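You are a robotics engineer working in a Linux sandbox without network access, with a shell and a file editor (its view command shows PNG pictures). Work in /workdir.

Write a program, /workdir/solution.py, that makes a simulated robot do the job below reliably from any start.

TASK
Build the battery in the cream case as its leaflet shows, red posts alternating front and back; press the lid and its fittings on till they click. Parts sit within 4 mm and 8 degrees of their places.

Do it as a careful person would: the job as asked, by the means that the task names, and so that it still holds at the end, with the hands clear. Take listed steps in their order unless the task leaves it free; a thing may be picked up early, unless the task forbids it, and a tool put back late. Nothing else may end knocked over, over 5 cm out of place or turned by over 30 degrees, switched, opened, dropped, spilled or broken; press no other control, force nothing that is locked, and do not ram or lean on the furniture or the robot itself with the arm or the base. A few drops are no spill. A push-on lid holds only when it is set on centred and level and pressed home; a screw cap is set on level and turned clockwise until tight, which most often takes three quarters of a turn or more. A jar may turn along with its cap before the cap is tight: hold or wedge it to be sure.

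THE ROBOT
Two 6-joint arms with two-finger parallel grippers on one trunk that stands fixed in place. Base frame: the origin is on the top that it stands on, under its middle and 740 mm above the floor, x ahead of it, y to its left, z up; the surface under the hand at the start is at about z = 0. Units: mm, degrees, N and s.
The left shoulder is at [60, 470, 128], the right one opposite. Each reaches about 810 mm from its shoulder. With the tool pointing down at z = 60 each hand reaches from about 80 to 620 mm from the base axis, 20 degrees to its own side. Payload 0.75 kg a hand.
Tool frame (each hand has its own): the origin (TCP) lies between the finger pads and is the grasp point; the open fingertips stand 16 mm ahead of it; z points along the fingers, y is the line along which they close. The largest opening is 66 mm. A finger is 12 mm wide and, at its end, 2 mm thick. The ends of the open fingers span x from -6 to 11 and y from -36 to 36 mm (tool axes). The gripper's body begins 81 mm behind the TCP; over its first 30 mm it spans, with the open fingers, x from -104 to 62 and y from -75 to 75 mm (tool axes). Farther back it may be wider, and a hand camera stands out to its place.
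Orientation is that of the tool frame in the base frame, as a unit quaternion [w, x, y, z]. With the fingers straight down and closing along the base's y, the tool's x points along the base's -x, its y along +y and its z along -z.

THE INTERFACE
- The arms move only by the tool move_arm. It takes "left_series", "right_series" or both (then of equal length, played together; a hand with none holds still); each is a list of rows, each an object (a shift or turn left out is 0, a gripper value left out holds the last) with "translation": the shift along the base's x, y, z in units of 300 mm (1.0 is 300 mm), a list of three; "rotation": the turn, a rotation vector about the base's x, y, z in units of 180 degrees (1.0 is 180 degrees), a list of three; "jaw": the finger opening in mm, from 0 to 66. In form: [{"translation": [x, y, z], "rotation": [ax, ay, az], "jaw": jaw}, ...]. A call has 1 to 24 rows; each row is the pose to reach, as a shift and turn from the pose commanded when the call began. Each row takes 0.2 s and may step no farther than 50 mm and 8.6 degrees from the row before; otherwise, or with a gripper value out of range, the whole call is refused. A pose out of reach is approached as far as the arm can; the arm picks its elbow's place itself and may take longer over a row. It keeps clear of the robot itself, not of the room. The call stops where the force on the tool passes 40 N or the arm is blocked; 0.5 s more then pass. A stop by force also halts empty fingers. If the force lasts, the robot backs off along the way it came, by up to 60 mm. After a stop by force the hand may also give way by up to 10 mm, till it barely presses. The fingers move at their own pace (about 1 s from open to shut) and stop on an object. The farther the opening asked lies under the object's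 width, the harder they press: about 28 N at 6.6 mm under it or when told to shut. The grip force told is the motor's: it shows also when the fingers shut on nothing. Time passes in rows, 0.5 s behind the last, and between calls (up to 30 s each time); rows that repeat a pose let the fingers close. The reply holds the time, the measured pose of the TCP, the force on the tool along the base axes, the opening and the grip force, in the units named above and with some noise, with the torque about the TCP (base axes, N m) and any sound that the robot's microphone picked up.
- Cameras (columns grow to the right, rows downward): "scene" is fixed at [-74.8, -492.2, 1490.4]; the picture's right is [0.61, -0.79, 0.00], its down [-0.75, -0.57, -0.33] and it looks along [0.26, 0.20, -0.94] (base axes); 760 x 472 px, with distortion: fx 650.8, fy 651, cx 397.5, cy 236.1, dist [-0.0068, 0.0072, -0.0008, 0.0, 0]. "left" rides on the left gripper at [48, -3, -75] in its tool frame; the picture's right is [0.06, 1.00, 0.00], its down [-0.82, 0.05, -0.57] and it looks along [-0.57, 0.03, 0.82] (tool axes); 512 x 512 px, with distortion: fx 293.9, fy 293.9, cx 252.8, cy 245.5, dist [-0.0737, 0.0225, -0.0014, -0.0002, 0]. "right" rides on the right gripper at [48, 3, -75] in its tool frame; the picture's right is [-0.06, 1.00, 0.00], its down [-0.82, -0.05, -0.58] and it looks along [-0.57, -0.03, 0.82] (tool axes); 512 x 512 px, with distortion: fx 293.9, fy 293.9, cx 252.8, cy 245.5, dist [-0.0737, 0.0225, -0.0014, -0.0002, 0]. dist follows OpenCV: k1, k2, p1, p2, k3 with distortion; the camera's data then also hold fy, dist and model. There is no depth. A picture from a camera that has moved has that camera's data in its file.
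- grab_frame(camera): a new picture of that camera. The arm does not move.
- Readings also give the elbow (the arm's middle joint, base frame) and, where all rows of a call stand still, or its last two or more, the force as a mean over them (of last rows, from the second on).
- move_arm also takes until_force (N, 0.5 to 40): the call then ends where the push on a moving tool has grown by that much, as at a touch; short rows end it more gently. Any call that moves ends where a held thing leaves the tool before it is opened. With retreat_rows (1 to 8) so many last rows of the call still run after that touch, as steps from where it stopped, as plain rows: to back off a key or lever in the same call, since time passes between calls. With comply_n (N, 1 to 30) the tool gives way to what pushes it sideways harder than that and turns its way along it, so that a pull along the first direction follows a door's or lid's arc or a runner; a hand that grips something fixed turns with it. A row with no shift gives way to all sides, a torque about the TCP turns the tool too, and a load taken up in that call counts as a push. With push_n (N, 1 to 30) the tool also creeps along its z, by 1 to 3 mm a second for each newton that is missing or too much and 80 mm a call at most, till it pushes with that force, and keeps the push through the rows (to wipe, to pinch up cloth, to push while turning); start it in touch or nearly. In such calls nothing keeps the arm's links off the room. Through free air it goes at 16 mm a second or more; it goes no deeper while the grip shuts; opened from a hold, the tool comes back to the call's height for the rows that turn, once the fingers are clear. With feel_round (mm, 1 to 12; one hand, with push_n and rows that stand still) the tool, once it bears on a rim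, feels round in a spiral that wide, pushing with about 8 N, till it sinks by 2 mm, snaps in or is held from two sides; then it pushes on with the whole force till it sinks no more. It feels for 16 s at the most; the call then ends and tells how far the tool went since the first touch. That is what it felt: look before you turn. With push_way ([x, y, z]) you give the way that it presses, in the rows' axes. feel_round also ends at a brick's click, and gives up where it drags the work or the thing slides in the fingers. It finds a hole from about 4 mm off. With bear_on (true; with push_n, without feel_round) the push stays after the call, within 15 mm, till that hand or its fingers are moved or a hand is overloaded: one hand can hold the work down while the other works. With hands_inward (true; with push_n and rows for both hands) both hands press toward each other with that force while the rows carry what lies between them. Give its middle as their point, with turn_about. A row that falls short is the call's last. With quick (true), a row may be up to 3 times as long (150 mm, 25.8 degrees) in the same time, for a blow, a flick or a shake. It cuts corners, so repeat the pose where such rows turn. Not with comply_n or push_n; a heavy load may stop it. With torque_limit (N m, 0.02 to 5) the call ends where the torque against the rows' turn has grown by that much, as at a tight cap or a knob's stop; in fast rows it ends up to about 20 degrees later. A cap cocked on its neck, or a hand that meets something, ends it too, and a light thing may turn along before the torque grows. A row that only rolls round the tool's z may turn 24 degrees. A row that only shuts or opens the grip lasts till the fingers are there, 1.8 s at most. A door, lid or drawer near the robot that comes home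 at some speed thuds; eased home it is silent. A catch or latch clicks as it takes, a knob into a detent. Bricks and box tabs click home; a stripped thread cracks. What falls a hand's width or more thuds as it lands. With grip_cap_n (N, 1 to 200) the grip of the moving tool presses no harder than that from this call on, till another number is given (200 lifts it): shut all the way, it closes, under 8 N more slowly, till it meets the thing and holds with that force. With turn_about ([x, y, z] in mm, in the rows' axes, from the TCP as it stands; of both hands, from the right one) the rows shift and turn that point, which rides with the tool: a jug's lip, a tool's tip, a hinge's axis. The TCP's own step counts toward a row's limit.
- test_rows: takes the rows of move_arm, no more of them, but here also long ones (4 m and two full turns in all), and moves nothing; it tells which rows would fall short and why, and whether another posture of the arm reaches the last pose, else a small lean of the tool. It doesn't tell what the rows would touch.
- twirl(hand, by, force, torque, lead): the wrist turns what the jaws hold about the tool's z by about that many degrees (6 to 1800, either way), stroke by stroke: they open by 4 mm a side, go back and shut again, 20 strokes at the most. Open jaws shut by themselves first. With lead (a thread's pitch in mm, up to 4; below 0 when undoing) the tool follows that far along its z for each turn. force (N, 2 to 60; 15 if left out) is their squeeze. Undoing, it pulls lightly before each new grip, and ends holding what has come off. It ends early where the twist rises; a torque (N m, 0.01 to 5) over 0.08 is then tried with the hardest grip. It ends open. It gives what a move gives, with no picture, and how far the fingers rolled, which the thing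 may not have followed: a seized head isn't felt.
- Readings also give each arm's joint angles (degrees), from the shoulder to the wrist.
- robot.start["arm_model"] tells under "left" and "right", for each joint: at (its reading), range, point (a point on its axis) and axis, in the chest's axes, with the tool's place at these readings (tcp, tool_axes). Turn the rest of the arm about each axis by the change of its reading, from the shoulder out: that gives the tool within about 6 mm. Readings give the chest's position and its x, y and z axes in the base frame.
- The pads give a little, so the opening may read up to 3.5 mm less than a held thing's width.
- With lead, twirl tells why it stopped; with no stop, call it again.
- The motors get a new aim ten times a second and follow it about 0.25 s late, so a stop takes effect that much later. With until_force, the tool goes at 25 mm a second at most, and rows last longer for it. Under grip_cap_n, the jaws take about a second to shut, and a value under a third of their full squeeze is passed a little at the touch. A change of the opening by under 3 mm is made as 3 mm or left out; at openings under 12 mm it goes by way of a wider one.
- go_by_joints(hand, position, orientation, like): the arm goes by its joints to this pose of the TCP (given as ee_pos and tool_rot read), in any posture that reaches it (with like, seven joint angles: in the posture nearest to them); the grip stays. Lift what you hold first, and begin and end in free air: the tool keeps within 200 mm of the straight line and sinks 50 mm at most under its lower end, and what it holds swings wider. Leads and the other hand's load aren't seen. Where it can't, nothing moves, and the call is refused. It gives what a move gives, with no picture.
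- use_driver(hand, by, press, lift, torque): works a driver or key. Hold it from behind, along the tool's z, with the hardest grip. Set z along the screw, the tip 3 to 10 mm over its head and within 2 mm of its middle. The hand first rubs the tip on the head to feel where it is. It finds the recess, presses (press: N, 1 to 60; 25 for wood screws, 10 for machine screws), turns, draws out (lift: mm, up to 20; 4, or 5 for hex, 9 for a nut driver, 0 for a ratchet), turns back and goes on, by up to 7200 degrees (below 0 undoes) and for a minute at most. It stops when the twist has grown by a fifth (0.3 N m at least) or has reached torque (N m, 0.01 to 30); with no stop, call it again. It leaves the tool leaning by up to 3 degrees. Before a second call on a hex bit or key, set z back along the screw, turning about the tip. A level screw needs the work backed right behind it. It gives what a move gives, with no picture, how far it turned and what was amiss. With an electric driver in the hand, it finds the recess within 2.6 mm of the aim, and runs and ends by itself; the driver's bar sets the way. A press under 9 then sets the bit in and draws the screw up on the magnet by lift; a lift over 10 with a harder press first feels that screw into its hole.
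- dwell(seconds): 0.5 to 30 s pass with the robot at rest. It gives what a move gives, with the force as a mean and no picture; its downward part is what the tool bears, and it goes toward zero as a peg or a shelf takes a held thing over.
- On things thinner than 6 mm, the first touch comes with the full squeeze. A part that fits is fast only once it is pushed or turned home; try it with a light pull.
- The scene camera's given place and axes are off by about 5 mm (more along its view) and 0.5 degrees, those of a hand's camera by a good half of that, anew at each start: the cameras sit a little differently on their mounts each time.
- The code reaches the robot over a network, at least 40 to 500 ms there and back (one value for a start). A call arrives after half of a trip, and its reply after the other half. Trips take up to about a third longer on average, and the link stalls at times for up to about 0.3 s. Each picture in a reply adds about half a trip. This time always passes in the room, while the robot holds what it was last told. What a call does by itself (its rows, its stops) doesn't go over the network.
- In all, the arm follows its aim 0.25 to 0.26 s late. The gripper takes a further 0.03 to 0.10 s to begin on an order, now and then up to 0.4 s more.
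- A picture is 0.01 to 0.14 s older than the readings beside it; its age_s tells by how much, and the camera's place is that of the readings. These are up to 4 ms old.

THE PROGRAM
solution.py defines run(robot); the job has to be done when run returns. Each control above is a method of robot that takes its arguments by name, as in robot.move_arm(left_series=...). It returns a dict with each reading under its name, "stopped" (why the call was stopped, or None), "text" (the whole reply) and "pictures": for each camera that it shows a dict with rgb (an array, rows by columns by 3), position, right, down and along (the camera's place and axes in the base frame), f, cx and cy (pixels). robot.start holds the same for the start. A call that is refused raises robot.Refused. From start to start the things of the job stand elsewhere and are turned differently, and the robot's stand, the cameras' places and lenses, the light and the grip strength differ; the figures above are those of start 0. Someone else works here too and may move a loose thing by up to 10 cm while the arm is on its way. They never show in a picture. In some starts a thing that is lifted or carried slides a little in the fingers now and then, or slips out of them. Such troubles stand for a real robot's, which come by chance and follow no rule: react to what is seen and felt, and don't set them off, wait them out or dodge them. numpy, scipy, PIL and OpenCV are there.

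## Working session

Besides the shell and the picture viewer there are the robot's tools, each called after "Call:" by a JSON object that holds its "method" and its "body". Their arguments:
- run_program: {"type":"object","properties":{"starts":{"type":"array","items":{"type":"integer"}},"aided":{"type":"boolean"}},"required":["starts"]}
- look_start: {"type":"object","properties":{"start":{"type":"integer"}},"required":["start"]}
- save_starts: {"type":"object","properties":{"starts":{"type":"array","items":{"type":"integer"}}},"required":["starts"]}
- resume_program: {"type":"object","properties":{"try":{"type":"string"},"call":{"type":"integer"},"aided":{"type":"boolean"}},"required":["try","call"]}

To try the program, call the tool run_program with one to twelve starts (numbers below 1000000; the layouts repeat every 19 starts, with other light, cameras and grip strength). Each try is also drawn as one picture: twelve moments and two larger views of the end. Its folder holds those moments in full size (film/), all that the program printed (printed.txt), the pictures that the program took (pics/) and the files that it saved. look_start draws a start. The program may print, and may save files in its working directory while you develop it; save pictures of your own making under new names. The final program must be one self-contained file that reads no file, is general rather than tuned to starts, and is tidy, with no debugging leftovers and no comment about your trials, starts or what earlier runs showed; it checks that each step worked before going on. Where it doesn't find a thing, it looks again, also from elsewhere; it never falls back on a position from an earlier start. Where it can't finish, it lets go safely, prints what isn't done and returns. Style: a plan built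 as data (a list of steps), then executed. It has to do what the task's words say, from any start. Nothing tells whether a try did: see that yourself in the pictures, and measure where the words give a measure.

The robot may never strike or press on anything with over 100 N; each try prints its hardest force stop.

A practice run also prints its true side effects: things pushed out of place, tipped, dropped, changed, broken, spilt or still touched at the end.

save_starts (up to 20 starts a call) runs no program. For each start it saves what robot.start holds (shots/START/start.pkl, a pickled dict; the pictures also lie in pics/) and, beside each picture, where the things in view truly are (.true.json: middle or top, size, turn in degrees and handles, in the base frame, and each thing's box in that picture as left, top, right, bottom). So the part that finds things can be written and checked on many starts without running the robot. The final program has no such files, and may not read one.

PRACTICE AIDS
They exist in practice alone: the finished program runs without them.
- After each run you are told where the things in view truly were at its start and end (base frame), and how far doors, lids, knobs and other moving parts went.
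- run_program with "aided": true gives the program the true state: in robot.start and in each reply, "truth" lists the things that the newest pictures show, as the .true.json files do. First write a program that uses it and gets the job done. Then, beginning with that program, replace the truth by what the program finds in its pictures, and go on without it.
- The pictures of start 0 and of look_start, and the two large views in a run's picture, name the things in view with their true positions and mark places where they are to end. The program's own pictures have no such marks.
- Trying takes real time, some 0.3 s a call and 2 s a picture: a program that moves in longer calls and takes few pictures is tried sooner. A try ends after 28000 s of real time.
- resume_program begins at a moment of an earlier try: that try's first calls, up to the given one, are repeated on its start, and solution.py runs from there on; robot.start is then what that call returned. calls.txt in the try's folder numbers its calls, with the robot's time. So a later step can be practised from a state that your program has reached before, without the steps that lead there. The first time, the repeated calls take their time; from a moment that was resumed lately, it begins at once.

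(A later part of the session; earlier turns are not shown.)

```bash
cd /workdir/dev/parts; cat p7*.py
```

```text
# ---------------------------------------------------------------- picking and seating

HOME = {'left': pose(pointing(-20), (300, 400, 300)), 'right': pose(pointing(15), (330, -400, 270))}
CLEAR_HEIGHT = 165
PADS, TIPS = np.array([2.7, 0, 11]), np.array([2.7, 0, 16])


class Slipped(Trouble):
    """The held part has left the fingers."""


class Plan:
    """A grip for a part: by which arm, the tool's pose in the part's frame, and what speaks against it.
    A fallen pack is taken by another hold at first, and turns between the pads from that."""

    def __init__(self, arm, grip, hold, cost):
        self.arm, self.grip, self.hold, self.first, self.cost = arm, grip, hold, hold, cost

    def arc(self, T, sink=0.):
        """The joint angles by which the pack that lies at T is tipped upright."""
        return [self.arm.model.joints(shifted(tipped_up(T, share) @ swing(self.first, self.hold, PADS, share), z=-sink * share))
                for share in np.linspace(0, 1, 17)[1:]]


class Hands:
    """Moves parts about without touching anything else."""

    def __init__(self, bench):
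        self.bench = bench
        self.held = self.plan = self.origin = self.in_hand = None
        self.held_score = 0.

    def load_of(self, arm):
        return (self.held.kind, self.in_hand) if self.held and self.plan.arm is arm else ()

    def moving_points(self, width, kind=None, in_hand=None):
        points = hand_points(width)
        if kind is not None:
            load = apply(in_hand, KINDS[kind].points)
            points = np.vstack([points, np.c_[load, np.full(len(load), 4)]])
        return points

    def least_room(self, arm, path, points, obstacles):
        return min(min(room(points, arm.model.tool(q), obstacles).min(), arm.elbow_room(q)) for q in path)

    def is_free(self, arm, path, points, obstacles):
        return self.least_room(arm, path, points, obstacles) > 0

    def travel_height(self, kind=None, in_hand=None):
        return CLEAR_HEIGHT + (16 if kind is None else max(np.linalg.norm(in_hand[:3, 3]) - 25 * (kind == 'pack'), 16))

    def raised(self, arm, T, height):
        """The pose lifted to a height and, where that is out of reach or near a wall, shifted into the arm's easy range."""
        up = shifted(T, z=max(height - T[2, 3], 0))
        outward = (up[:3, 3] - SHOULDER[arm.hand]) * (1, 1, 0)
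        radius = np.linalg.norm(outward)
        for far in range(0, 210, 15):
            for turn in (180, 0, 50, -50, 130, -130, 90, -90)[:1 + 7 * bool(far)]:
                goal = shifted(up, *rz(np.radians(turn)) @ outward * far / radius)
                if np.hypot(*(goal[:3, 3] - SHOULDER[arm.hand])[:2]) > 205:
                    q = arm.model.joints(goal)
                    if q[2] > np.radians(57) and arm.elbow_room(q) > 8 and room(OPEN_HAND, goal, self.bench.fixtures).min() > 6:
                        return goal
        return up

    def travel(self, arm, T, jaw=None):
        """Goes through free air to T: directly, by a higher way or by way of the arm's home."""
        other = self.bench.other(arm)
        if apart(other.tool, HOME[other.hand])[0] > 40:
            self.park(other)
        load = self.load_of(arm)
        points, obstacles = self.moving_points(max(arm.width, jaw or 0), *load), self.bench.obstacles(self.held)
        goal, home = arm.model.joints(T), arm.model.joints(HOME[arm.hand])
        high = [arm.model.joints(self.raised(arm, A, max(arm.tool[2, 3], T[2, 3]) + 50)) for A in (arm.tool, T)]
        middle = [np.r_[(arm.q[0] + goal[0]) / 2, home[1:5], q[5]] for q in (arm.q, goal)]
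        best = None
        for stops in ([], high, middle, [high[0], *middle, high[1]], [high[0], np.r_[home[:5], arm.q[5]], np.r_[home[:5], goal[5]], high[1]]):
            stops = [arm.q, *stops, goal]
            path = [q for a, b in zip(stops, stops[1:]) for q in arm.split(a, b)]
            least = self.least_room(arm, path, points, obstacles)
            if best is None or least > best[0]:
                best = least, path
            if least > min(5, self.least_room(arm, [arm.q, goal], points, obstacles) - 1):
                break
        arrived = best[0] > -4 and arm.follow(best[1], jaw)
        if load:
            self.check_held()
        if not arrived:
            note('  travel', best[0], arm.reply['text'][-300:])
            raise Trouble('no free way for the %s arm' % arm.hand)

    def rise(self, arm, straight=35):
        """Lifts the hand, and what it holds, straight up and then out of the way."""
        load = self.load_of(arm)
        height = self.travel_height(*load)
        for _ in range(3):
            if arm.tool[2, 3] < height - 15:
                up = shifted(arm.tool, z=min(straight, height - arm.tool[2, 3]))
                arm.follow(arm.straight(arm.tool, up, 15) + arm.straight(up, self.raised(arm, up, height)))
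            if load:
                self.check_held()
        if arm.tool[2, 3] < height - 30:
            raise Trouble('the %s hand is stuck' % arm.hand)
        if arm.adrift:
            before = arm.tool
            arm.anchor(forward(arm.hand, arm.aim))
            note('  anchor jump', tw(inv(before) @ arm.tool), arm.reply['time'])

    def park(self, arm):
        self.rise(arm)
        points = self.moving_points(arm.width)
        goal = arm.model.joints(HOME[arm.hand])
        path = arm.split(arm.q, goal)
        if not self.is_free(arm, path, points, self.bench.obstacles()):
            path = arm.split(arm.q, np.r_[goal[:5], arm.q[5]])
            path += arm.split(path[-1], goal)
        arm.follow(path)

    def stance(self, arm, T, width, obstacles):
        """What speaks against having the tool at T: a strained posture or little room."""
        cost = strain(arm, T)
        if np.isfinite(cost):
            points = hand_points(width)
            left = room(points, T, obstacles)
            cost += np.inf if min(left.min(), from_trunk(T)) < 0 else (1 - left[points[:, 2] < -5].min() / 12).clip(0) ** 2 * 2
            cost += max(17 - from_trunk(T), 0) / 5
        return cost + strain(arm, shifted(T, z=35)) / 3 if np.isfinite(cost) else cost

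    def way_in(self, arm, T, height, gap=35):
        up = backed(T, gap)
        top = self.raised(arm, up, height)
        return top, arm.straight(top, up, 25), arm.straight(up, T, 12)

    def grips(self, arm, part, grips):
        """All grips that this arm could take of a part where it lies, the best first."""
        obstacles, plans = self.bench.obstacles(part), []
        for grip in grips:
            for hold, cost in grip.holds:
                cost += self.stance(arm, part.T @ hold, grip.opening + 2, obstacles)
                cost += sum(np.allclose(hold, tried) for tried in part.tried) / 2
                if np.isfinite(cost):
                    plans.append(Plan(arm, grip, hold, cost + .1 * abs(arm.model.joints(part.T @ hold)[5] - arm.q[5])))
        return sorted(plans, key=lambda plan: plan.cost)

    def can_go(self, arm, T, width, kind, in_hand, obstacles, gap=35):
        """Whether the way down to T and back is free, with and without the part."""
        top, upper, lower = self.way_in(arm, T, self.travel_height(kind, in_hand), gap)
        return (np.isfinite(strain(arm, top))
                and self.is_free(arm, lower, hand_points(width), obstacles)
                and self.is_free(arm, [arm.model.joints(top)] + upper, self.moving_points(width, kind, in_hand), obstacles)
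                and (from_trunk(T) > 20 or arm.allows(arm.split(arm.q, upper[0]) + upper + lower)))

    def seatings(self, arm, part, in_hand, width, step):
        """The turns in which a held part could go to its seat, the best first."""
        base, obstacles, found = self.bench.base(step), self.bench.obstacles(part), []
        for turn in KINDS[part.kind].turns:
            seat = step.seat @ place(yaw=turn)
            T = base.T @ seat @ inv(in_hand)
            cost = self.stance(arm, T, width + 7, obstacles) + strain(arm, shifted(T, z=step.depth + 10)) / 3
            if np.isfinite(cost):
                under_camera = apply(inv(base.T) @ T, (65, 0, 0))
                found.append((cost + max(abs(under_camera[0]) - 70, 0) / 25 + max(abs(under_camera[1]) - 40, 0) / 50, seat))
        return sorted(found, key=lambda item: item[0])

    def plan_for_seat(self, part, step):
        """The best grip by which the right arm can both lift the part and seat it."""
        arm, options = self.bench.right, []
        for plan in self.grips(arm, part, KINDS[part.kind].grips)[:12]:
            for cost, seat in self.seatings(arm, part, inv(plan.hold), plan.grip.width, step)[:1]:
                options.append((plan.cost + cost, plan, seat))
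        for _, plan, seat in sorted(options, key=lambda item: item[0]):
            if self.can_go(arm, part.T @ plan.hold, plan.grip.opening, part.kind, inv(plan.hold), self.bench.obstacles(part)):
                return plan
        return None

    def see_held(self, arm, view, mm=.7, degrees=.8, margin=.06):
        """Finds the held part between the fingers anew; it may have slid or turned there. A new pose has to
        fit the picture better than the known one by the margin."""
        self.check_held()
        shape, guess = self.held.shape, arm.tool @ self.in_hand
        pads = adjoint(inv(self.in_hand) @ pose(p=(2.7, 0, 9)))
        others = self.bench.neighbours(guess, [view], self.held)
        known = refine([view], shape, guess, spread(.03, .03), others, widths=(1,))
        fit = refine([view], shape, guess, pads @ spread(mm, degrees) @ pads.T, others)
        good = max(.5, self.held_score - .12)
        if fit.score < good:
            wider = locate([view], shape, guess, pads @ spread((4, 1, 5), (2, 7, 2)) @ pads.T, others, good + .05)
            fit = wider if wider.score > fit.score + .08 else fit
        if fit.score > max(.3, known.score + margin):
            note('  held %.2f -> %.2f' % (known.score, fit.score), tw(inv(arm.tool) @ fit.T @ inv(self.in_hand)))
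            self.in_hand, self.held_score = inv(arm.tool) @ fit.T, fit.score
        self.held.T = arm.tool @ self.in_hand
        return fit

    def landings(self, arm, part, in_hand, width, count=24, rest=UPRIGHT):
        """Poses on bare mat, within the reach of this arm and the right one, in which the part could be set down."""
        kind, obstacles = KINDS[part.kind], self.bench.obstacles(part)
        radius = np.hypot(*apply(rest, kind.points)[:, :2].T).max()
        ring = np.array([(r * np.cos(a), r * np.sin(a), 8, 14) for r in (0, radius) for a in np.arange(0, 6.2, .4)])
        spots = self.bench.spots[(self.bench.spots[:, 2] > radius + 5) & (self.bench.spots[:, 1] < self.bench.tape), :2]
        awkward = np.max([abs(np.hypot(*(spots - SHOULDER[hand][:2]).T) - 350) for hand in (arm.hand, 'right')], 0)
        awkward += .15 * np.hypot(*(spots - part.T[:2, 3]).T)
        chosen, found, parts = [], [], [other.solid for other in self.bench.known(part)]
        for spot in spots[np.argsort(awkward)]:
            if len(chosen) < count and all(np.hypot(*(spot - other)) > 30 for other in chosen) and room(ring, place(*spot), parts).min() > 0:
                chosen.append(spot)
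                poses = [place(*spot, 0, yaw) @ rest for yaw in range(0, 360, 30)]
                found += [(self.stance(arm, T @ inv(in_hand), width, obstacles), T) for T in poses]
        return sorted((item for item in found if np.isfinite(item[0])), key=lambda item: item[0])

    def rightings(self, arm, part):
        """The ways to take a fallen pack by its posts from above and tip it upright."""
        lies, obstacles, found = part.T, self.bench.obstacles(part), []
        part.T = upright = tipped_up(lies)
        plans, part.T = self.grips(arm, part, KINDS[part.kind].grips), lies
        for plan in plans:
            turns = [(upright @ plan.hold)[:3, :3] @ ry(np.radians(lean)) for lean in (0, -15, 15, -30, 30)]
            tools = [pose(R, apply(lies, (0, 0, 98.5)) - R @ PADS) for R in turns]
            costs = [self.stance(arm, T, 68, obstacles) + (180 - tilt_of(T)) ** 2 / 200 + 10 * (tilt_of(inv(lies) @ T) < 85) for T in tools]
            T = tools[np.argmin(costs)]
            plan.first, plan.cost = inv(lies) @ T, plan.cost + min(costs)
            if np.isfinite(plan.cost) and self.can_go(arm, T, 66, None, None, obstacles) and self.is_free(arm, plan.arc(lies), OPEN_HAND, obstacles):
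                found.append(plan)
        return found

    def plan_relay(self, part, step, away_from=None, rest=UPRIGHT):
        """A grip by either arm and a landing where the right arm can take the part, and for a step to its seat."""
        kind, origin, obstacles = KINDS[part.kind], part.T, self.bench.obstacles(part)
        tips = part.kind == 'pack' and tilt_of(origin) > 22
        plans = [plan for arm in (self.bench.right, self.bench.left)
                 for plan in (self.rightings(arm, part) if tips else self.grips(arm, part, kind.grips + kind.spare_grips))
                 if tilt_of(rest @ plan.hold) > 125]
        grips, go_on = (kind.grips, self.plan_for_seat) if rest is UPRIGHT else (kind.spare_grips[:1], self.plan_relay)
        for plan in sorted(plans, key=lambda plan: plan.cost)[:30]:
            def free(T):
                return self.can_go(plan.arm, T @ plan.hold, plan.grip.opening, part.kind, inv(plan.hold), obstacles)
            options = []
            if free(tipped_up(origin) if tips else origin):
                for cost, part.T in self.landings(plan.arm, part, inv(plan.hold), plan.grip.opening + 2, rest=rest)[:60]:
                    cost += 0 if away_from is None else 1e3 / np.linalg.norm(part.middle - away_from.middle)
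                    options += [(cost + after.cost, part.T) for after in self.grips(self.bench.right, part, grips)[:1]]
            for _, part.T in sorted(options, key=lambda item: item[0])[:8]:
                if free(part.T) and (step is None or go_on(part, step)):
                    landing, part.T = part.T, origin
                    return functools.partial(self.relay, part, plan, landing)
            part.T = origin
        return None

    def plan_turning(self, part, step):
        """A relay of a fallen round part, still on its side, to where it can be stood up."""
        kind = KINDS[part.kind]
        return self.plan_relay(part, step, rest=kind.falls[0]) if kind.round and tilt_of(part.T) > 45 else None

    def plan_push(self, part, step):
        """A stroke of the shut fingers that slides a flat part out of a corner."""
        arm, kind, origin, options = self.bench.right, KINDS[step.kind], part.T, []
        others, hand, body = self.bench.obstacles(part), hand_points(0), np.c_[kind.points + (0, 0, 5), np.full(len(kind.points), 1.5)]
        for (x, y), far in itertools.product(kind.flanks, (35, 60)):
            way = -rz(np.radians(yaw_of(origin))) @ np.sign((x, y, 0))
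            part.T = shifted(origin, *way * far)
            after, part.T = self.grips(arm, part, kind.grips + kind.spare_grips), origin
            if after and all(room(body, shifted(origin, *way * mm), others).min() > 0 for mm in range(15, far + 10, 10)):
                for yaw, lean, roll in itertools.product(range(0, 360, 15), range(-30, 31, 15), range(-30, 31, 15)):
                    R = pointing(yaw_of(origin) + yaw, lean) @ rx(np.radians(roll))
                    A = pose(R, apply(origin, (x, y, 3 + abs(R[2, :2]) @ (5.75, 2))) - 9 * way - R @ TIPS)
                    while room(hand, A, [part.solid]).min() < 3:
                        A = shifted(A, *-3 * way)
                    B = shifted(A, *way * (far + 5))
                    cost = after[0].cost + far / 30 + (abs(lean) + abs(roll)) / 30 + self.stance(arm, A, 0, others)
                    if np.isfinite(cost):
                        options.append((cost + self.stance(arm, B, 0, others), A, B))
        for cost, A, B in sorted(options, key=lambda item: item[0])[:20]:
            if np.isfinite(cost) and self.is_free(arm, arm.straight(A, B, 10), hand, others):
                if all(self.can_go(arm, T, 0, None, None, others) for T in (A, B)):
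                    return functools.partial(self.push, part, A, B)
        return None

    def plan_clearing(self, part, step):
        """A relay of the loose neighbour that keeps the fingers from this part."""
        for other in sorted(self.bench.loose(), key=lambda other: np.inf if other.lost else np.linalg.norm(other.middle - part.middle))[1:5]:
            if other is not self.bench.case and not other.lost:
                other.lost = True
                helps = self.plan_for_seat(part, step) or self.plan_relay(part, step)
                other.lost = False
                relay = helps and self.plan_relay(other, None, part)
                if relay:
                    return relay
        return None

    def reach(self, part, plan):
        """Brings the open fingers down round a part, looking on the way where it is."""
        arm, views = plan.arm, []
        part.tried.append(plan.hold)
        top, upper, lower = self.way_in(arm, part.T @ plan.first, self.travel_height())
        self.travel(arm, top, plan.grip.opening)
        if not arm.allows(upper + lower):
            part.tried += [plan.hold] * 9
            raise Trouble('the %s arm cannot get down to the %s' % (arm.hand, part.kind))
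        for mm, gap, pace in ((5, 39.5, 30), (2, 1.5, 12)):
            views.append(arm.look())
            self.bench.confirm(part, views, mm)
            if gap < 20:
                arm.settle(backed(part.T @ plan.first, 20), PADS, 1.6, 3)
            if not arm.line(backed(part.T @ plan.first, gap), pace):
                raise Trouble('something is in the way of the fingers')
        arm.settle(part.T @ plan.first, PADS)
        self.bench.confirm(part, views[1:] * (plan.first is not plan.hold) + [arm.look()], 1.5)

    def pick(self, part, plan):
        arm, grip, tips = plan.arm, plan.grip, plan.first is not plan.hold
        self.reach(part, plan)
        self.in_hand = inv(arm.tool) @ part.T
        width = arm.jaws(0, 9 if tips else 200)
        if not -4 < width - grip.width < 2.5:
            arm.jaws(grip.opening)
            raise Trouble('the fingers shut to %.0f mm on the %s' % (width, part.kind))
        self.held, self.plan, self.origin = part, plan, part.T
        if tips:
            arm.follow(plan.arc(part.T, 1.5), free=False)
            self.in_hand = inv(plan.hold)
            self.check_held()
            arm.look(2) #dev
            arm.jaws(0)
        self.in_hand[1, 3], self.held_score, arm.load = inv(plan.hold)[1, 3], 0., KINDS[part.kind].load
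        self.rise(arm)
        self.see_held(arm, arm.look(2), 1.2, (2, 2 if arm.load else .8, 2), 0)

    def check_held(self):
        part, arm = self.held, self.plan.arm
        if arm.width < self.plan.grip.width - 6 or 'left the tool' in arm.reply['text']:
            part.T, part.lost, self.held, arm.load = arm.tool @ self.in_hand, True, None, 0.
            raise Slipped('the %s slipped out of the fingers' % part.kind)

    def release(self, arm, width):
        self.held.T = arm.tool @ self.in_hand
        self.held, arm.load = None, 0.
        arm.jaws(width)
        self.rise(arm)

    def set_down(self, landing):
        arm, part = self.plan.arm, self.held
        self.travel(arm, self.way_in(arm, landing @ inv(self.in_hand), self.travel_height(part.kind, self.in_hand))[0])
        for gap in (15, -1.5):
            self.see_held(arm, arm.look(2))
            arm.line(shifted(landing @ inv(self.in_hand), z=gap), 25 if gap > 0 else 6, free=gap > 0)
        self.release(arm, self.plan.grip.opening)
        self.bench.confirm(part, [arm.look()], 3)

    def relay(self, part, plan, landing):
        note('  relay', part.kind, tw(part.T), plan.arm.hand, plan.grip.width, round(tilt_of(plan.hold)), tw(landing))
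        self.pick(part, plan)
        self.set_down(landing)

    def push(self, part, A, B):
        arm = self.bench.right
        note('  push', part.kind, tw(part.T), A[:3, 3], B[:3, 3], tilt_of(A))
        self.travel(arm, self.way_in(arm, A, self.travel_height())[0], 40)
        before = part.T
        self.bench.confirm(part, [arm.look()], 3)
        A, B = (shifted(T, *(part.T - before)[:2, 3]) for T in (A, B))
        arm.jaws(0)
        for T in (backed(A, 35), shifted(A, z=1)):
            if not arm.line(T, 15):
                raise Trouble('something is in the way of the fingers')
            arm.settle(T, TIPS, 2)
        arm.line(B, 6, free=False)
        self.rise(arm)
        arm.jaws(40)
        part.T = shifted(part.T, *.85 * (B - A)[:2, 3])
        self.bench.confirm(part, [arm.look()], 9)

    def put_back(self):
        """Sets the held part down where it stood or, if that was no firm stand, on a bare spot."""
        arm, width = self.plan.arm, self.plan.grip.opening + 2
        self.rise(arm)
        if tilt_of(self.origin) < 3 and np.isfinite(self.stance(arm, self.origin @ inv(self.in_hand), width, self.bench.obstacles(self.held))):
            return self.set_down(self.origin)
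        self.set_down((self.landings(arm, self.held, self.in_hand, width, 8) + [(0, self.origin)])[0][1])
```

```bash
cd /workdir/dev/parts; cat p9*.py
```

```text
# ---------------------------------------------------------------- the job

HOVER = 5.5


class Step:
    """One part to fit: its seat on the case or lid, how far it slides in, its play there, and how far above that
    it is lined up. One that clicks rests a little above its seat before, and has spots on its top to press."""

    def __init__(self, name, kind, on, seat, depth, play, rests=0., press_at=(), hover=HOVER):
        self.name, self.kind, self.on, self.seat = name, kind, on, seat
        self.depth, self.play, self.rests, self.press_at, self.hover = depth, play, rests, press_at, hover


PLAN = (
    [Step('pack in cell %d' % (i + 1), 'pack', 'case', place(CELL_X[i], 0, 5, 180 * (i % 2)), 87, 1.1) for i in (0, 2, 4, 1, 3, 5)]
    + [Step('link from cell %d to %d' % (i + 1, i + 2), 'link', 'case', place(CELL_X[i] + 14, POST_Y * (-1) ** i, 93), 16, 1.6)
       for i in (0, 2, 4, 1, 3)]
    + [Step('pillar on cell %d' % (i + 1), 'pillar', 'case', place(CELL_X[i], -POST_Y, 93), 16, 1.6) for i in (0, 5)]
    + [Step('lid', 'lid', 'case', place(0, 0, 88), 4, 1.1, 1.3, [(x, 5, 39) for x in (0, -56, 56)], hover=32),
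       Step('charge eye', 'eye', 'lid', place(14, -26, 29), 8, 1., 5.7, [(0, 0, 20)])]
    + [Step('vent strip at the %s end' % end, 'strip', 'lid', place(x, 9, 31), 8, 1., 1.5, [(x, 0, 20) for x in (0, -26, 26)])
       for end, x in (('+', -42), ('-', 42))]
    + [Step(kind, kind, 'lid', place(x, -POST_Y, 27), 20, 1.2, 3, [(0, 0, 23)]) for kind, x in (('red cap', -70), ('black cap', 70))]
)


class NoPlan(Trouble):
    """There is no way to go on with things as they are known."""


class Fitter(Scout):
    """Carries out the steps of the plan."""

    def __init__(self, bench):
        super().__init__(bench)
        self.clicked = []

    def see_base(self, base, view):
        """Finds the case or the lid anew in a picture that shows only a part of it. True where it was found."""
        others = self.bench.neighbours(base.T, [view], base)
        fit = refine([view], base.shape, base.T, spread((1.2, 1.2, .5), (.15, .15, .4)), others)
        if fit.count > 25 and fit.score < .62:
            wider = locate([view], base.shape, base.T, spread((5, 5, .5), (.15, .15, 2.5)), others, good=.65)
            fit = wider if wider.score > fit.score + .05 else fit
        note('  base %.2f %d' % (fit.score, fit.count), tw(inv(base.T) @ fit.T))
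        if fit.count > 25 and fit.score > .45:
            self.bench.put(self.bench.case, fit.T @ inv(base.seat) if base.on else fit.T)
            return fit.count > (30 if fit.score > .7 else 60)
        return False

    def fetch(self, step):
        """Takes a part for this step into the right hand, if need be after moving it or its neighbour to a better spot."""
        for _ in range(6):
            parts = sorted((part for part in self.bench.loose(step.kind) if not part.lost),
                           key=lambda part: len(part.tried) + np.linalg.norm(part.middle - SHOULDER['right']) / 500)
            if not parts:
                raise NoPlan('no %s is to be found' % step.kind)
            for part in parts:
                plan = self.plan_for_seat(part, step)
                if plan:
                    note('  direct', tw(part.T), round(plan.cost, 1), round(tilt_of(plan.hold)))
                    return self.pick(part, plan)
            planners = self.plan_relay, self.plan_turning, self.plan_push, self.plan_clearing
            remedy = next(filter(None, (planner(part, step) for planner in planners for part in parts)), None)
            if remedy is None:
                break
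            remedy()
        raise NoPlan('no %s can be gripped where it lies' % step.kind)

    def bring(self, arm, step):
        """Carries the held part over its seat; where it hides all of what it goes on, looks at that from beside it."""
        base, part = self.bench.base(step), self.held
        seatings = self.seatings(arm, part, self.in_hand, arm.width, step)
        if not seatings:
            raise Trouble('the %s cannot be seated as it is held' % part.kind)
        seat = seatings[0][1]

        def above(aside=0):
            T = shifted(base.T @ place(y=aside) @ seat @ inv(self.in_hand), z=step.depth + 25)
            return self.raised(arm, T, self.travel_height(part.kind, self.in_hand))
        beside = [aside for aside in (115, -115) if np.isfinite(self.stance(arm, above(aside), arm.width, self.bench.obstacles(part)))]
        for aside in beside + [0] if step.kind == 'lid' else [0] + beside:
            self.travel(arm, above(aside))
            view = arm.look(2)
            self.see_held(arm, view)
            if self.see_base(base, view):
                if aside:
                    self.travel(arm, above())
                return seat
        self.bench.lose(self.bench.case)
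        raise Trouble('the case is not where it was')

    def height(self, arm, step, seat):
        """How far the held part is above its seat."""
        return (inv(self.bench.base(step).T @ seat) @ arm.tool @ self.in_hand)[2, 3]

    def line_up(self, arm, step, seat, gap):
        """Brings the held part to that gap above the mouth of its seat, by what the camera shows of both."""
        base, kind = self.bench.base(step), KINDS[step.kind]
        for attempt in range(8):
            view = arm.look(2)
            f1 = self.see_held(arm, view)
            self.see_base(base, view)
            mouth = base.T @ shifted(seat, z=step.depth)
            note('  see %.2f' % f1.score, tw(inv(mouth) @ self.held.T))
            if arm.reply['right_wrist_force'][2] > 25:
                raise Trouble('something is in the way of the %s' % step.kind)
            if arm.correct(mouth @ inv(self.in_hand), self.in_hand[:3, 3], gap, step.play * (.55 + .06 * attempt),
                           5 if kind.round else .8 * abs(kind.points[:, :2]).max(), gap == step.hover):
                return

    def enter(self, arm, step, seat):
        """Lines the held part up above its seat and lets it in. False where it lands on a rim."""
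        if not arm.line(shifted(self.bench.base(step).T @ seat @ inv(self.in_hand), z=step.depth + step.hover + 1.5), 15):
            raise Trouble('something is in the way of the %s' % step.kind)
        for gap in sorted({step.hover, HOVER}, reverse=True):
            self.line_up(arm, step, seat, gap)
        for mm in (6.5 + min(self.height(arm, step, seat) - step.depth, 9), 4):
            arm.sink(self.in_hand[:3, 3], mm)
            self.check_held()
            note('  sunk %.1f' % (step.depth - self.height(arm, step, seat)), arm.reply['right_wrist_force'])
            if step.depth - self.height(arm, step, seat) > min(3.5, step.depth / 6):
                return True
        return False

    def lower(self, arm, step, seat):
        """Lets the part down into its seat. True where it got there, or as near as it does before it clicks."""
        base = self.bench.base(step)
        for slack in (2.2, 5.5):
            arm.line(shifted(base.T @ seat @ inv(self.in_hand), z=-2), 12, free=False)
            f1 = self.see_held(arm, arm.look(2), 1.5, 1.5)
            note('  lowered %.2f' % f1.score, tw(inv(base.T @ seat) @ self.held.T), arm.reply['right_wrist_force'], arm.reply['stopped'])
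            if self.height(arm, step, seat) < step.rests + slack:
                return True
        return False

    def insert(self, arm, step):
        """Brings the held part into its seat and presses it if it is to click; where it sticks, tries a little aside."""
        clicks = arm.clicks
        for aside in ((0, 0), (0, 0), (1, 0), (-1, 0), (0, 1), (0, -1)):
            seat = self.held.seat = self.bring(arm, step)
            if self.enter(arm, step, shifted(seat, *np.multiply(aside, step.play))) and self.lower(arm, step, seat):
                if step.press_at and arm.clicks <= clicks:
                    arm.press(self.in_hand[:3, 3])
                if not step.press_at or self.height(arm, step, seat) < step.rests + 1.2:
                    return
            if step.press_at and arm.clicks > clicks:
                return
            self.rise(arm, step.depth + step.hover + 15)
        raise Trouble('the %s does not go in' % step.kind)

    def press_with_fingertips(self, arm, part, step):
        """Presses a fitting home from above with the shut fingers."""
        obstacles, clicks = self.bench.obstacles(part), arm.clicks
        for spot in step.press_at:
            point = apply(part.T, spot)
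            tools = [pose(R, point - R @ TIPS) for R in (pointing(yaw_of(part.T) + yaw, lean) for yaw in range(0, 360, 90) for lean in (0, 12, -12))]
            costs = [self.stance(arm, T, 0, obstacles) + (tilt_of(T) - 180) ** 2 / 400 + .1 * abs(arm.model.joints(T)[5] - arm.q[5]) for T in tools]
            if arm.clicks <= clicks and np.isfinite(min(costs)):
                T = tools[np.argmin(costs)]
                self.travel(arm, self.raised(arm, T, self.travel_height()), 0)
                arm.line(shifted(T, z=step.rests + 6), 15)
                arm.settle(shifted(T, z=step.rests + 6), TIPS)
                arm.line(shifted(T, z=step.rests - 1), 6, free=False)
                arm.press(TIPS)
                self.rise(arm)

    def inspect(self, arm, part):
        """Looks, from here and if need be from elsewhere, where the case has got to. Gives how well the part is seen on it."""
        bench, kind, views = self.bench, KINDS[part.kind], []
        tools = [self.viewpoint(arm, apply(part.T, 2 * kind.middle), 215, pointing(yaw, lean)) for yaw in range(-180, 180, 30) for lean in (-15, 0, 15)]
        tools = sorted((T for T in tools if T is not None), key=lambda T: abs(arm.model.joints(T) - arm.q).max())
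        for T in tools[:1] + tools[5::6][:2]:
            views.append(self.look_from(arm, T))
            found = self.see_base(bench.lid if bench.lid.on else bench.case, views[-1])
            doubt = spread((1.2, 1.2, 1.5), (.7, .7, .01 if kind.round else 1.5))
            fit = refine(views, part.shape, part.T, doubt, bench.neighbours(part.T, views, part))
            note('  inspect %.2f %d' % (fit.score, fit.count), tw(inv(part.T) @ fit.T))
            if found and fit.score > .42:
                break
        return fit.score

    def fit(self, step):
        """Fits one part, and checks it by eye and, if it is to click, by ear."""
        bench, arm, base = self.bench, self.bench.right, self.bench.base(step)
        self.fetch(step)
        part, clicks, doubt = self.held, arm.clicks, None
        part.seat = None
        try:
            self.insert(arm, step)
            self.release(arm, arm.width + 9)
        except Slipped as error:
            if part.seat is None or np.hypot(*(part.T - base.T @ part.seat)[:2, 3]) > 10:
                raise
            doubt = error
            self.rise(arm)
        part.on = base
        bench.put(base, base.T)
        try:
            seen = self.inspect(arm, part) > (.36 if doubt else .26)
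            if seen and step.press_at and arm.clicks <= clicks:
                self.press_with_fingertips(arm, part, step)
                seen = self.inspect(arm, part) > .26
        except (Trouble, arm.robot.Refused):
            seen = not doubt
        if not (arm.clicks > clicks if step.press_at else seen):
            part.on, part.lost = None, not seen
            raise doubt or Trouble('the %s does not sit home' % step.kind)
        self.clicked += [(part, step)] * bool(step.press_at)

    def secure(self):
        """Where a catch was heard to let go again, presses each fitting once more. True where all are home."""
        arm = self.bench.right
        for part, step in self.clicked:
            if arm.clicks + self.bench.left.clicks < len(self.clicked):
                self.press_with_fingertips(arm, part, step)
        return arm.clicks + self.bench.left.clicks >= len(self.clicked)

    def recover(self, afresh):
        """Frees the hands and finds what has gone astray; afresh, it looks over the whole bench."""
        if self.held:
            self.put_back()
        for arm in (self.bench.right, self.bench.left):
            self.rise(arm)
        if afresh:
            self.look_round()
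        self.find_lost()

    def carry_out(self, step):
        troubles = []
        while len(troubles) < 7 and sum(isinstance(trouble, NoPlan) for trouble in troubles) < 2:
            try:
                if troubles:
                    self.recover(isinstance(troubles[-1], NoPlan))
                return self.fit(step)
            except (Trouble, self.bench.right.robot.Refused) as error:
                troubles.append(error)
                note('TROUBLE', step.name, error)
        raise Trouble(troubles[-1])

    def clear_hands(self):
        for action in [self.put_back] * bool(self.held) + [lambda: self.park(self.bench.right), lambda: self.park(self.bench.left)]:
            try:
                action()
            except (Trouble, self.bench.right.robot.Refused) as error:
                print('While clearing the hands:', error)


def run(robot):
    fitter, steps = Fitter(Bench(robot, [step.kind for step in PLAN])), list(PLAN)
    try:
        fitter.prepare()
        fitter.find_lost()
        while steps:
            fitter.carry_out(steps[0])
            steps.pop(0)
        print('The battery is built.' if fitter.secure() else 'Not done: a fitting has come loose again.')
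    except (Trouble, robot.Refused) as error:
        print('Stopped: %s. Not done: %s.' % (error, ', '.join(step.name for step in steps) or 'pressing a loose fitting home'))
    fitter.clear_hands()
```

```bash
cd /workdir/dev/parts; cat p8*.py; cat p6a*.py
```

```text
# ---------------------------------------------------------------- looking round

SIGHT = np.array([-np.sin(.19), 0, np.cos(.19)])  # in the tool's frame, the middle of the view past the fingers
LOOK_HEIGHT = 185


class Scout(Hands):
    """Finds the case, calibrates the arms on it and finds the loose parts."""

    def __init__(self, bench):
        super().__init__(bench)
        self.mats, self.rounds = {}, 0

    def viewpoint(self, arm, point, distance, R):
        """The tool's pose, with the axes R, from which its camera has a point in the clear; None where it is unsafe."""
        T = pose(R, point - R @ (distance * SIGHT + arm.model.eye[:3, 3]))
        if strain(arm, T) < 1.2 and apply(T, OPEN_HAND[:, :3])[:, 2].min() > LOOK_HEIGHT - 16:
            if room(OPEN_HAND, T, self.bench.fixtures).min() > 19:
                return T
        return None

    def look_from(self, arm, T):
        self.travel(arm, T, 66)
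        return arm.look()

    def survey_poses(self, arm, near=None):
        """Poses that show an arm's half of the bench, or what is near a point, in rows that fan out from its
        shoulder. The rows lie otherwise in each round."""
        poses, azimuths = [], range(-18, 110, 20) if arm.hand == 'right' else range(-30, -100, -22)
        for i, azimuth in enumerate(np.array(azimuths) + (7 * self.rounds + 10) % 20 - 10):
            for radius, lean in ((215, -24), (290, -6), (375, 2), (450, 14), (520, 28))[::(-1) ** i]:
                x, y, _ = SHOULDER[arm.hand] + rz(np.radians(azimuth)) @ (radius, 0, 0)
                T = pose(pointing(azimuth, lean), (x, y, 225))
                if strain(arm, T) < 2 and room(OPEN_HAND, T, self.bench.fixtures).min() > 19:
                    if near is None or np.linalg.norm((apply(T, (0, 0, 200)) - near)[:2]) < 210:
                        poses.append(T)
        return poses

    def seek_case(self):
        """Looks over the middle of the bench, then everywhere, till a picture shows the open case."""
        arm, case = self.bench.right, self.bench.case
        for T in [pose(pointing(55, -4), (235, -215, 290))] + sorted(self.survey_poses(arm), key=lambda T: abs(T[1, 3] + 200) + abs(T[0, 3] - 230)):
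            fit = find_case(self.look_from(arm, T))
            if fit.score > .68:
                return self.bench.put(case, place(*apply(fit.T, (0, 0, 92))[:2], 0, yaw_of(fit.T)))
        raise Trouble('the case is not to be seen')

    def telling_poses(self, arm, distances, count):
        """The poses from which the case tells most about an arm's errors, in a short round."""
        options, T = [], self.bench.case.T
        for yaw, lean, roll, distance in itertools.product(range(-165 + 11 * self.rounds % 30, 180, 30), (-18, 0, 20, 40, 55), (-22, 0, 22), distances):
            tool = self.viewpoint(arm, apply(T, (0, 0, 92)), distance, pointing(yaw, lean) @ rx(np.radians(roll)))
            if tool is not None:
                J = np.c_[arm.model.sensitivity(arm.model.joints(tool), T), -np.eye(6)[:, [0, 1, 5]]]
                options.append((tool, J, spread(.3 * (distance / 200) ** 2, .15 * distance / 200)))
        covariance, chosen = np.diag(np.r_[np.zeros(42), 25, 25, .01]), []
        covariance[:42, :42] = arm.model.covariance
        while options and len(chosen) < count:
            tool, J, noise = options.pop(int(np.argmax([np.linalg.slogdet(J @ covariance @ J.T + noise)[1] - np.linalg.slogdet(noise)[1]
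                                                        for _, J, noise in options])))
            covariance = covariance - covariance @ J.T @ np.linalg.solve(J @ covariance @ J.T + noise, J @ covariance)
            chosen.append(tool)
        tour, q = [], arm.q
        while chosen:
            tour.append(chosen.pop(int(np.argmin([abs(arm.model.joints(tool) - q).max() for tool in chosen]))))
            q = arm.model.joints(tour[-1])
        return tour

    def calibrate(self, arm, doubt, distances, count):
        """Fits an arm's errors to many views of the case, and gives those views; none where they disagree."""
        case, guess, sightings, views, agreed = self.bench.case, self.bench.case.T, {}, [], set()
        arm.model.forget()
        prior = arm.model.errors, arm.model.covariance

        def sight(view):
            view.T = arm.model.tool(view.q) @ arm.model.eye
            fit = sight_case(view, case.T)
            if fit.score < .6 or fit.count < 100:
                return agreed
            fit = refine([view], case.shape, fit.T, carried(spread(20, 10), place(z=92)), widths=(1, 1))
            seen = inv(view.T) @ fit.T
            sightings[view] = view.q, seen, .3 * fit.covariance + carried(spread(.2, .05), inv(seen))
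            case.T, misfits = arm.model.solve(prior, sightings.values(), guess, doubt)
            note('  sighting', round(fit.score, 2), misfits.round(0))
            return {view for view, misfit in zip(sightings, misfits) if misfit < 150}

        for T in self.telling_poses(arm, distances, count):
            views.append(self.look_from(arm, T))
            agreed = sight(views[-1])
            if len(views) > 5 and agreed.isdisjoint(views[-4:]):
                break
        for view in views:
            if view not in agreed:
                agreed = sight(view)
        if len(agreed) < .65 * count:
            arm.model.forget()
            self.rounds += 1
            return []
        return views

    def case_stayed(self):
        """Whether the case is where it was; if not, it is found anew."""
        before = self.bench.case.T
        self.seek_case()
        return min(np.linalg.norm(apply(inv(before) @ self.bench.case.T @ place(yaw=turn), (80, 0, 0)) - (80, 0, 0)) for turn in (0, 180)) < 3

    def read_label(self, views):
        """Turns the case's frame so that its label is at the front, if need be after a look at both long sides."""
        arm, case = self.bench.right, self.bench.case
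        for side in (-1, 1):
            if abs(label_side(views, case.T)) < .3:
                face, outward = apply(case.T, (0, 41 * side, 55)), side * case.T[:3, 1]
                tools = [self.viewpoint(arm, face, distance, pointing(yaw, lean))
                         for yaw in range(-180, 180, 20) for lean in (-30, -15, 0, 15, 30) for distance in (250, 320)]
                tools = sorted((T for T in tools if T is not None), key=lambda T: outward @ T[:3, :3] @ SIGHT)
                views = views + [self.look_from(arm, T) for T in tools[:4:3]]
        note('label', label_side(views, case.T))
        if label_side(views, case.T) < 0:
            case.T = case.T @ place(yaw=180)

    def prepare(self):
        bench, left, right = self.bench, self.bench.left, self.bench.right
        for arm in (left, right):
            arm.anchor(HOME[arm.hand])
        views = {}
        for _ in range(4):
            if not views.get(right):
                self.seek_case()
                views[right] = self.calibrate(right, spread((30, 30, .01), (.01, .01, 15)), (190, 250), 12)
            if views[right]:
                views[left] = self.calibrate(left, spread(.05, .02), (250, 320, 400, 480), 10)
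                views[left] += [self.look_from(left, T) for T in self.survey_poses(left) if views[left]]
                if not self.case_stayed():
                    views[right] = views[left] = []
                if views[left]:
                    break
        else:
            raise Trouble('the arms could not be calibrated on the case')
        views = views[right] + views[left] + [self.look_from(right, T) for T in self.survey_poses(right)]
        for view in views:
            model = (left if view.hand == 'left' else right).model
            view.T = model.tool(view.q) @ model.eye
        self.mats = {hand: mat_colour([view for view in views if view.hand == hand]) for hand in SHOULDER}
        self.read_label(views)
        self.take_stock(views, True)

    def look_round(self, near=None):
        """Takes stock anew near a point, or of the whole bench."""
        self.rounds += 1
        arms = [self.bench.left] * bool(near is None or near[1] > 0) + [self.bench.right]
        views = [self.look_from(arm, T) for arm in arms for T in self.survey_poses(arm, near)]
        self.take_stock(views, near is None)

    def find_lost(self):
        """Looks for what is lost: where it last was, then all over the bench."""
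        for part in self.bench.loose():
            if part.lost and part.T is not None:
                self.look_round(part.T[:3, 3])
        for _ in range(2):
            if any(part.lost for part in self.bench.loose()):
                self.look_round()

    def take_stock(self, views, whole):
        """Checks the loose parts that these pictures show, and looks in them for those that are lost."""
        bench, chart = self.bench, Chart(views, self.mats)
        if whole:
            bench.measure(chart)
        for part in bench.known():
            showing = chart.best_views(KINDS[part.kind], part.T, within=520)
            if part.on is None and len(showing) > 2:
                fit = bench.fit(part, part.T, showing, 2)
                if fit.score > .4:
                    bench.put(part, fit.T)
                elif fit.count > 60:
                    note('stock: lost', part.kind, fit.score, fit.count)
                    bench.lose(part)
        for fallen in (False, True):
            for name, kind in KINDS.items():
                missing = [part for part in bench.loose(name) if part.lost]
                if missing:
                    self.find(chart, missing, kind.falls if fallen else [UPRIGHT])
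        if whole:
            bench.measure(chart)

    def find(self, chart, missing, rests):
        """Gives lost parts of one kind the places where the chart and the pictures' edges agree on such a part."""
        bench, kind = self.bench, KINDS[missing[0].kind]
        free = ~chart.covered(bench.obstacles(), 2) & (chart.floor[..., 1] < bench.tape + 150 * (kind is KINDS['pack']))
        options = heapq.merge(*(chart.candidates(kind, rest, free) for rest in rests), key=lambda option: -option[0])
        for merit, T in itertools.islice(options, 2 * len(missing) + 14):
            part, views, last = missing[0], chart.best_views(kind, T), missing[0].T
            if part.kind == 'case' and T[:3, 0] @ last[:3, 0] < 0:
                T = T @ place(yaw=180)
            if views and not bench.is_taken(part.kind, T):
                fits = []
                for twin in [UPRIGHT] + [twin for twin in kind.twins if tilt_of(T @ twin) < 120]:
                    bench.put(part, T @ twin)
                    fits.append(bench.fit(part, part.T, views, 6, .72 if part.kind == 'case' else .58))
                bench.lose(part)
                fit, part.T = max(fits, key=lambda fit: fit.evidence), last
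                note('   find', part.kind, round(merit, 2), round(fit.score, 2), fit.count, tw(fit.T))
                if fit.score * min(fit.count / 150, 1) + .35 * merit > .68 and not bench.is_taken(part.kind, fit.T):
                    bench.put(missing.pop(0), fit.T)
                    free &= ~chart.covered([part.solid], 2)
                    if not missing:
                        return


# ---------------------------------------------------------------- finding things in pictures

def level_grid(x0, x1, y0, y1, z, cell):
    """Points of a level plane; rows run along y, columns along x."""
    x, y = np.meshgrid(np.arange(x0, x1, cell), np.arange(y0, y1, cell))
    return np.stack([x, y, 0 * x + z], -1).astype(np.float32)


def rim_template(yaw, scale, cell):
    half = int(104 / cell)
    x, y, _ = np.moveaxis(level_grid(-half * cell, (half + 1) * cell, -half * cell, (half + 1) * cell, 0, cell) @ rz(np.radians(yaw)), -1, 0) / scale
    across = np.minimum(abs(abs(x)[..., None] - (0, 28, 56, 84)).min(2), abs(abs(y) - 39.5))
    outside = np.maximum(abs(x) - 84, abs(y) - 39.5).clip(0)
    lines = np.exp(-.5 * (np.maximum(across, outside) / 3) ** 2)
    near = outside < 8
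    lines = (lines - lines[near].mean()) * near
    return (lines / abs(lines).sum()).astype(np.float32)


def find_case(view, cell=2.5):
    """The open case in one picture, by the bright lines of its rim; either end may be taken for +."""
    x, y, _ = view.on_level([(253, 140)], 92)[0]
    grid = level_grid(x - 260, x + 260, y - 260, y + 260, 92, cell)
    pixels = view.pixels(grid)
    white = np.log(sample(cv2.GaussianBlur(view.rgb.min(2), (0, 0), .8), pixels) + 20)
    ridges = cv2.morphologyEx(white, cv2.MORPH_TOPHAT, cv2.getStructuringElement(cv2.MORPH_ELLIPSE, (5, 5)))
    ridges = (ridges / (ridges + .15) * view.shows(pixels)).astype(np.float32)
    peaks = []
    for yaw in range(0, 180, 4):
        for scale in (.95, 1, 1.05):
            match = cv2.filter2D(ridges, -1, rim_template(yaw, scale, cell), borderType=cv2.BORDER_CONSTANT)
            peaks.append((match.max(), match.argmax(), yaw, scale))
    best, tried = Fit(np.eye(4), None, 0, 0), []
    doubt = carried(spread((2.5, 2.5, 6), (3, 3, 1.5)), place(z=92))
    for _, index, yaw, scale in sorted(peaks, reverse=True):
        rim = view.T[:3, 3] + (grid.reshape(-1, 3)[index] - view.T[:3, 3]) / scale
        if best.score > .7 or len(tried) == 4:
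            break
        if all(np.linalg.norm(rim - other) > 14 for other in tried):
            tried.append(rim)
            fit = locate([view], KINDS['case'].shape, place(*rim - (0, 0, 92), yaw), doubt, good=.72)
            for fit in [fit] + [refine([view], KINDS['case'].shape, fit.T @ place(x), doubt) for x in (-28, 28)]:
                best = fit if fit.evidence > best.evidence and fit.count > 150 else best
    return best


def sight_case(view, guess):
    """The open case near a guess or anywhere else in the picture. A fit that is off by one cell also looks fair."""
    shape, doubt = KINDS['case'].shape, carried(spread(3, 1.2), place(z=92))
    fit = locate([view], shape, guess, doubt, good=.7, searches=1)
    fit = max([fit] + [refine([view], shape, fit.T @ place(x), doubt) for x in (-28, 28)], key=lambda fit: fit.evidence)
    if fit.score < .78:
        fit = max(fit, find_case(view), key=lambda fit: fit.evidence)
    return fit if fit.T[:3, 0] @ guess[:3, 0] > 0 else Fit(fit.T @ place(yaw=180), fit.covariance, fit.score, fit.count)


def label_side(views, T):
    """Above 0 where the case's blue label and red + are on the side -y of T, below 0 where they are on the other."""
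    def patch(xs, zs):
        return np.array([(x, -40.8, z) for x in xs for z in zs])
    patches = patch(range(-40, 41, 5), (24, 30, 36, 57)), patch((-76, -62), (60, 74)), patch(range(-40, 41, 10), (64, 84))
    evidence = 0
    for way, face in ((1, T), (-1, T @ place(yaw=180))):
        found = []
        for view in views:
            eye, pixels = apply(inv(face), view.T[:3, 3]), [view.pixels(apply(face, points)) for points in patches]
            if -eye[1] - 41 > .2 * np.linalg.norm(eye) and view.shows(np.vstack(pixels)).all():
                label, plus, plain = (np.log(sample(view.rgb, at) + 10).mean(0) for at in pixels)
                found.append((label - plain) @ BLUE + (plus - plain) @ RED)
        if found:
            evidence += way * (max(found) - .18)
    return evidence


# Each colour as its lead in green and in blue over the mat's, in logarithms of the camera's values.
SHADES = {'mat': [(0, 0)], 'wood': [(-.05, -.5), (-.03, -.25)], 'cream': [(-.04, -.045)], 'lead': [(-.065, .055)], 'dark': [],
          'red': [(-.46, -.72), (-.3, -.42)], 'yellow': [(.3, -.85), (.17, -.55)], 'blue': [(-.11, .62), (-.1, .42)],
          'green': [(.3, .13), (.19, .08)]}
COLOURS = list(SHADES)


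def chroma(view):
    logs = np.log(cv2.GaussianBlur(view.rgb.astype(np.float32), (0, 0), 1.) + 4)
    return logs @ np.float32([GREEN, BLUE, BRIGHT * .577]).T


def mat_colour(views):
    """The commonest colour of the bench, in the pictures of one camera."""
    grid, found = level_grid(100, 500, -560, 400, 0, 8).reshape(-1, 3), []
    for view in views:
        pixels = view.pixels(grid)
        found.append(sample(chroma(view), pixels)[view.shows(pixels), :2])
    counts, green, blue = np.histogram2d(*np.vstack(found).T, bins=120, range=((-.3, .3), (-.3, .3)))
    i, j = np.unravel_index(cv2.GaussianBlur(counts, (0, 0), 2).argmax(), counts.shape)
    return np.array([green[i], blue[j]]) + .0025


def colour_labels(view, mat):
    """The index in COLOURS of each pixel; one more than the last where the fingers are."""
    values = chroma(view) - np.float32([*mat, 0])
    shades = [(index, shade) for index, name in enumerate(COLOURS) for shade in SHADES[name]]
    nearest = np.argmin([(values[..., 0] - g) ** 2 + (values[..., 1] - b) ** 2 for _, (g, b) in shades], 0)
    labels = np.uint8([index for index, _ in shades])[nearest]
    light = values[..., 2]
    usual = np.percentile(light[view.masked == 0], 65)
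    labels[(light < usual - 1.25) & np.isin(labels, [COLOURS.index(name) for name in ('mat', 'cream', 'lead')])] = COLOURS.index('dark')
    labels[view.masked > 0] = len(COLOURS)
    return labels


class Chart:
    """For each cell of the space over the bench, how many pictures show which colour along a ray through it.
    A cell within a part shows that part's colour from everywhere; one through which the mat is seen is empty."""

    CELL, LAYER = 2., 6.

    def __init__(self, views, mats, x0=-40, x1=640, y0=-760, y1=420):
        self.views, self.origin = views, np.array([x0, y0, self.LAYER / 2])
        blocks = level_grid(x0 + 1.5 * self.CELL, x1, y0 + 1.5 * self.CELL, y1, 0, 4 * self.CELL)
        self.votes = np.zeros((19, 4 * blocks.shape[0], 4 * blocks.shape[1], len(COLOURS)), np.uint8)
        self.floor = level_grid(x0, x0 + self.CELL * self.votes.shape[2], y0, y0 + self.CELL * self.votes.shape[1], 0, self.CELL)
        one_hot = np.eye(len(COLOURS) + 1, len(COLOURS), dtype=np.uint8)
        for view in views:
            if view.labels is None:
                view.labels = colour_labels(view, mats[view.hand])
            near = np.linalg.norm(blocks - view.T[:3, 3], axis=2) < 540
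            left, top, wide, high = cv2.boundingRect(near.astype(np.uint8))
            window = blocks[top:top + high, left:left + wide]
            for layer, votes in enumerate(self.votes if wide else ()):
                pixels = view.pixels(window + (0, 0, (layer + .5) * self.LAYER)).clip(-500, 1000).astype(np.float32)
                seen = cv2.remap(view.labels, cv2.resize(pixels, None, fx=4, fy=4), None, cv2.INTER_NEAREST, borderValue=len(COLOURS))
                votes[4 * top:4 * (top + high), 4 * left:4 * (left + wide)] += one_hot.take(seen, 0)

    def count(self, colours, layers=slice(None)):
        return sum(self.votes[layers, ..., COLOURS.index(name)] for name in colours)

    def share(self, colours):
        """How surely each cell is filled with one of these colours, from 0 to 1."""
        pro, ground = self.count(colours).astype(np.float32), self.count(('mat', 'wood'))
        return pro / (.7 * pro + 1.2 * ground + .3 * self.count(COLOURS) + .4)

    def cells(self, x, y, z):
        return tuple(np.round((value - origin) / step).astype(int).clip(0, size - 1) for value, origin, step, size
                     in zip((z, y, x), self.origin[::-1], (self.LAYER, self.CELL, self.CELL), self.votes.shape))

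    def covered(self, things, margin):
        """The floor's cells under these things, or within a margin of them."""
        mask = np.zeros(self.floor.shape[:2], bool)
        for shape, T, span in things:
            near = np.linalg.norm(self.floor - T[:3, 3], axis=2) < span + margin
            mask[near] |= shape.distance(apply(inv(T), self.floor[near] + (0, 0, 10))) < margin
        return mask

    def candidates(self, kind, rest, free):
        """The poses on the free floor, best first, in which a part resting so would fill cells of its colours,
        with others around."""
        rng, span = np.random.default_rng(0), np.abs(apply(rest, kind.points)).max(0) + 14
        points = rng.uniform(-1, 1, (9000, 3)) * span
        points[:, 2] = (abs(points[:, 2]) // self.LAYER + .5) * self.LAYER
        points = points[(points[:, 2] > rest[2, 3] * (rest[2, 2] > .9)) & (points[:, 2] < 112)]
        depth = kind.shape.distance(apply(inv(rest), points))
        inside, around = points[(depth < -1) & (depth > -9)], points[(depth > 3) & (depth < 11)]
        share, red = self.share(kind.colours) * free, self.share(('red',))

        def merit(spots, samples):
            def mean(volume, points):
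                c, s = np.cos(np.radians(spots[:, 2:])), np.sin(np.radians(spots[:, 2:]))
                x, y, z = points.T
                return volume[self.cells(spots[:, :1] + c * x - s * y, spots[:, 1:2] + s * x + c * y, z)].mean(1)
            mark = 0 if kind.mark is None else .4 * (mean(red, apply(rest, kind.mark + np.outer((-5, 0, 5), (1, 0, 0)))) - .5)
            return mean(share, inside[:samples]) - mean(share, around[:samples]) + mark

        stride = 1 + int(span[:2].max() / 45)
        level = share[self.cells(0, 0, apply(rest, kind.middle)[2])[0]]
        rows, columns = np.nonzero(((level > .45) & (cv2.blur(level, (int(span[:2].max() * 1.2),) * 2) < level - .12))[::stride, ::stride])
        seeds = np.c_[columns, rows] * stride * self.CELL + self.origin[:2]
        period = 1 if kind.round and rest[2, 2] ** 2 > .9 else 360 // len(kind.turns) if rest[2, 2] > .9 else 360
        yaws = np.arange(0, period, 9)
        scores = np.array([merit(np.c_[seeds, np.full(len(seeds), yaw)], 60) for yaw in yaws])
        while True:
            scores[:, ~free[rows * stride, columns * stride]] = -1
            if not scores.size or scores.max() < .2:
                return
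            turn, seed = np.unravel_index(scores.argmax(), scores.shape)
            first = spot = np.r_[seeds[seed], yaws[turn]]
            for scatter in (1, 1, .5, .25):
                spots = spot + rng.standard_normal((120, 3)) * scatter * (2 * stride, 2 * stride, 8 * (period > 1))
                values = merit(spots, 400)
                spot = spots[np.argsort(-values)[:5]].mean(0)
            yield values.max(), place(spot[0], spot[1], 0, spot[2]) @ rest
            for x, y, yaw in (first, spot):
                alike = abs((yaws - yaw + period / 2) % period - period / 2) < 30
                scores[np.ix_(alike, np.hypot(*(seeds - (x, y)).T) < .55 * span[:2].min())] = -1

    def best_views(self, kind, T, count=6, within=1500):
        """The nearest pictures that hold most of a part."""
        points = apply(T, kind.points[::3])
        ranks = [np.linalg.norm(view.T[:3, 3] - points.mean(0)) / (view.shows(view.pixels(points)).mean() + .01) ** 2 for view in self.views]
        return [self.views[i] for i in np.argsort(ranks)[:count][::-1] if ranks[i] < within]
```

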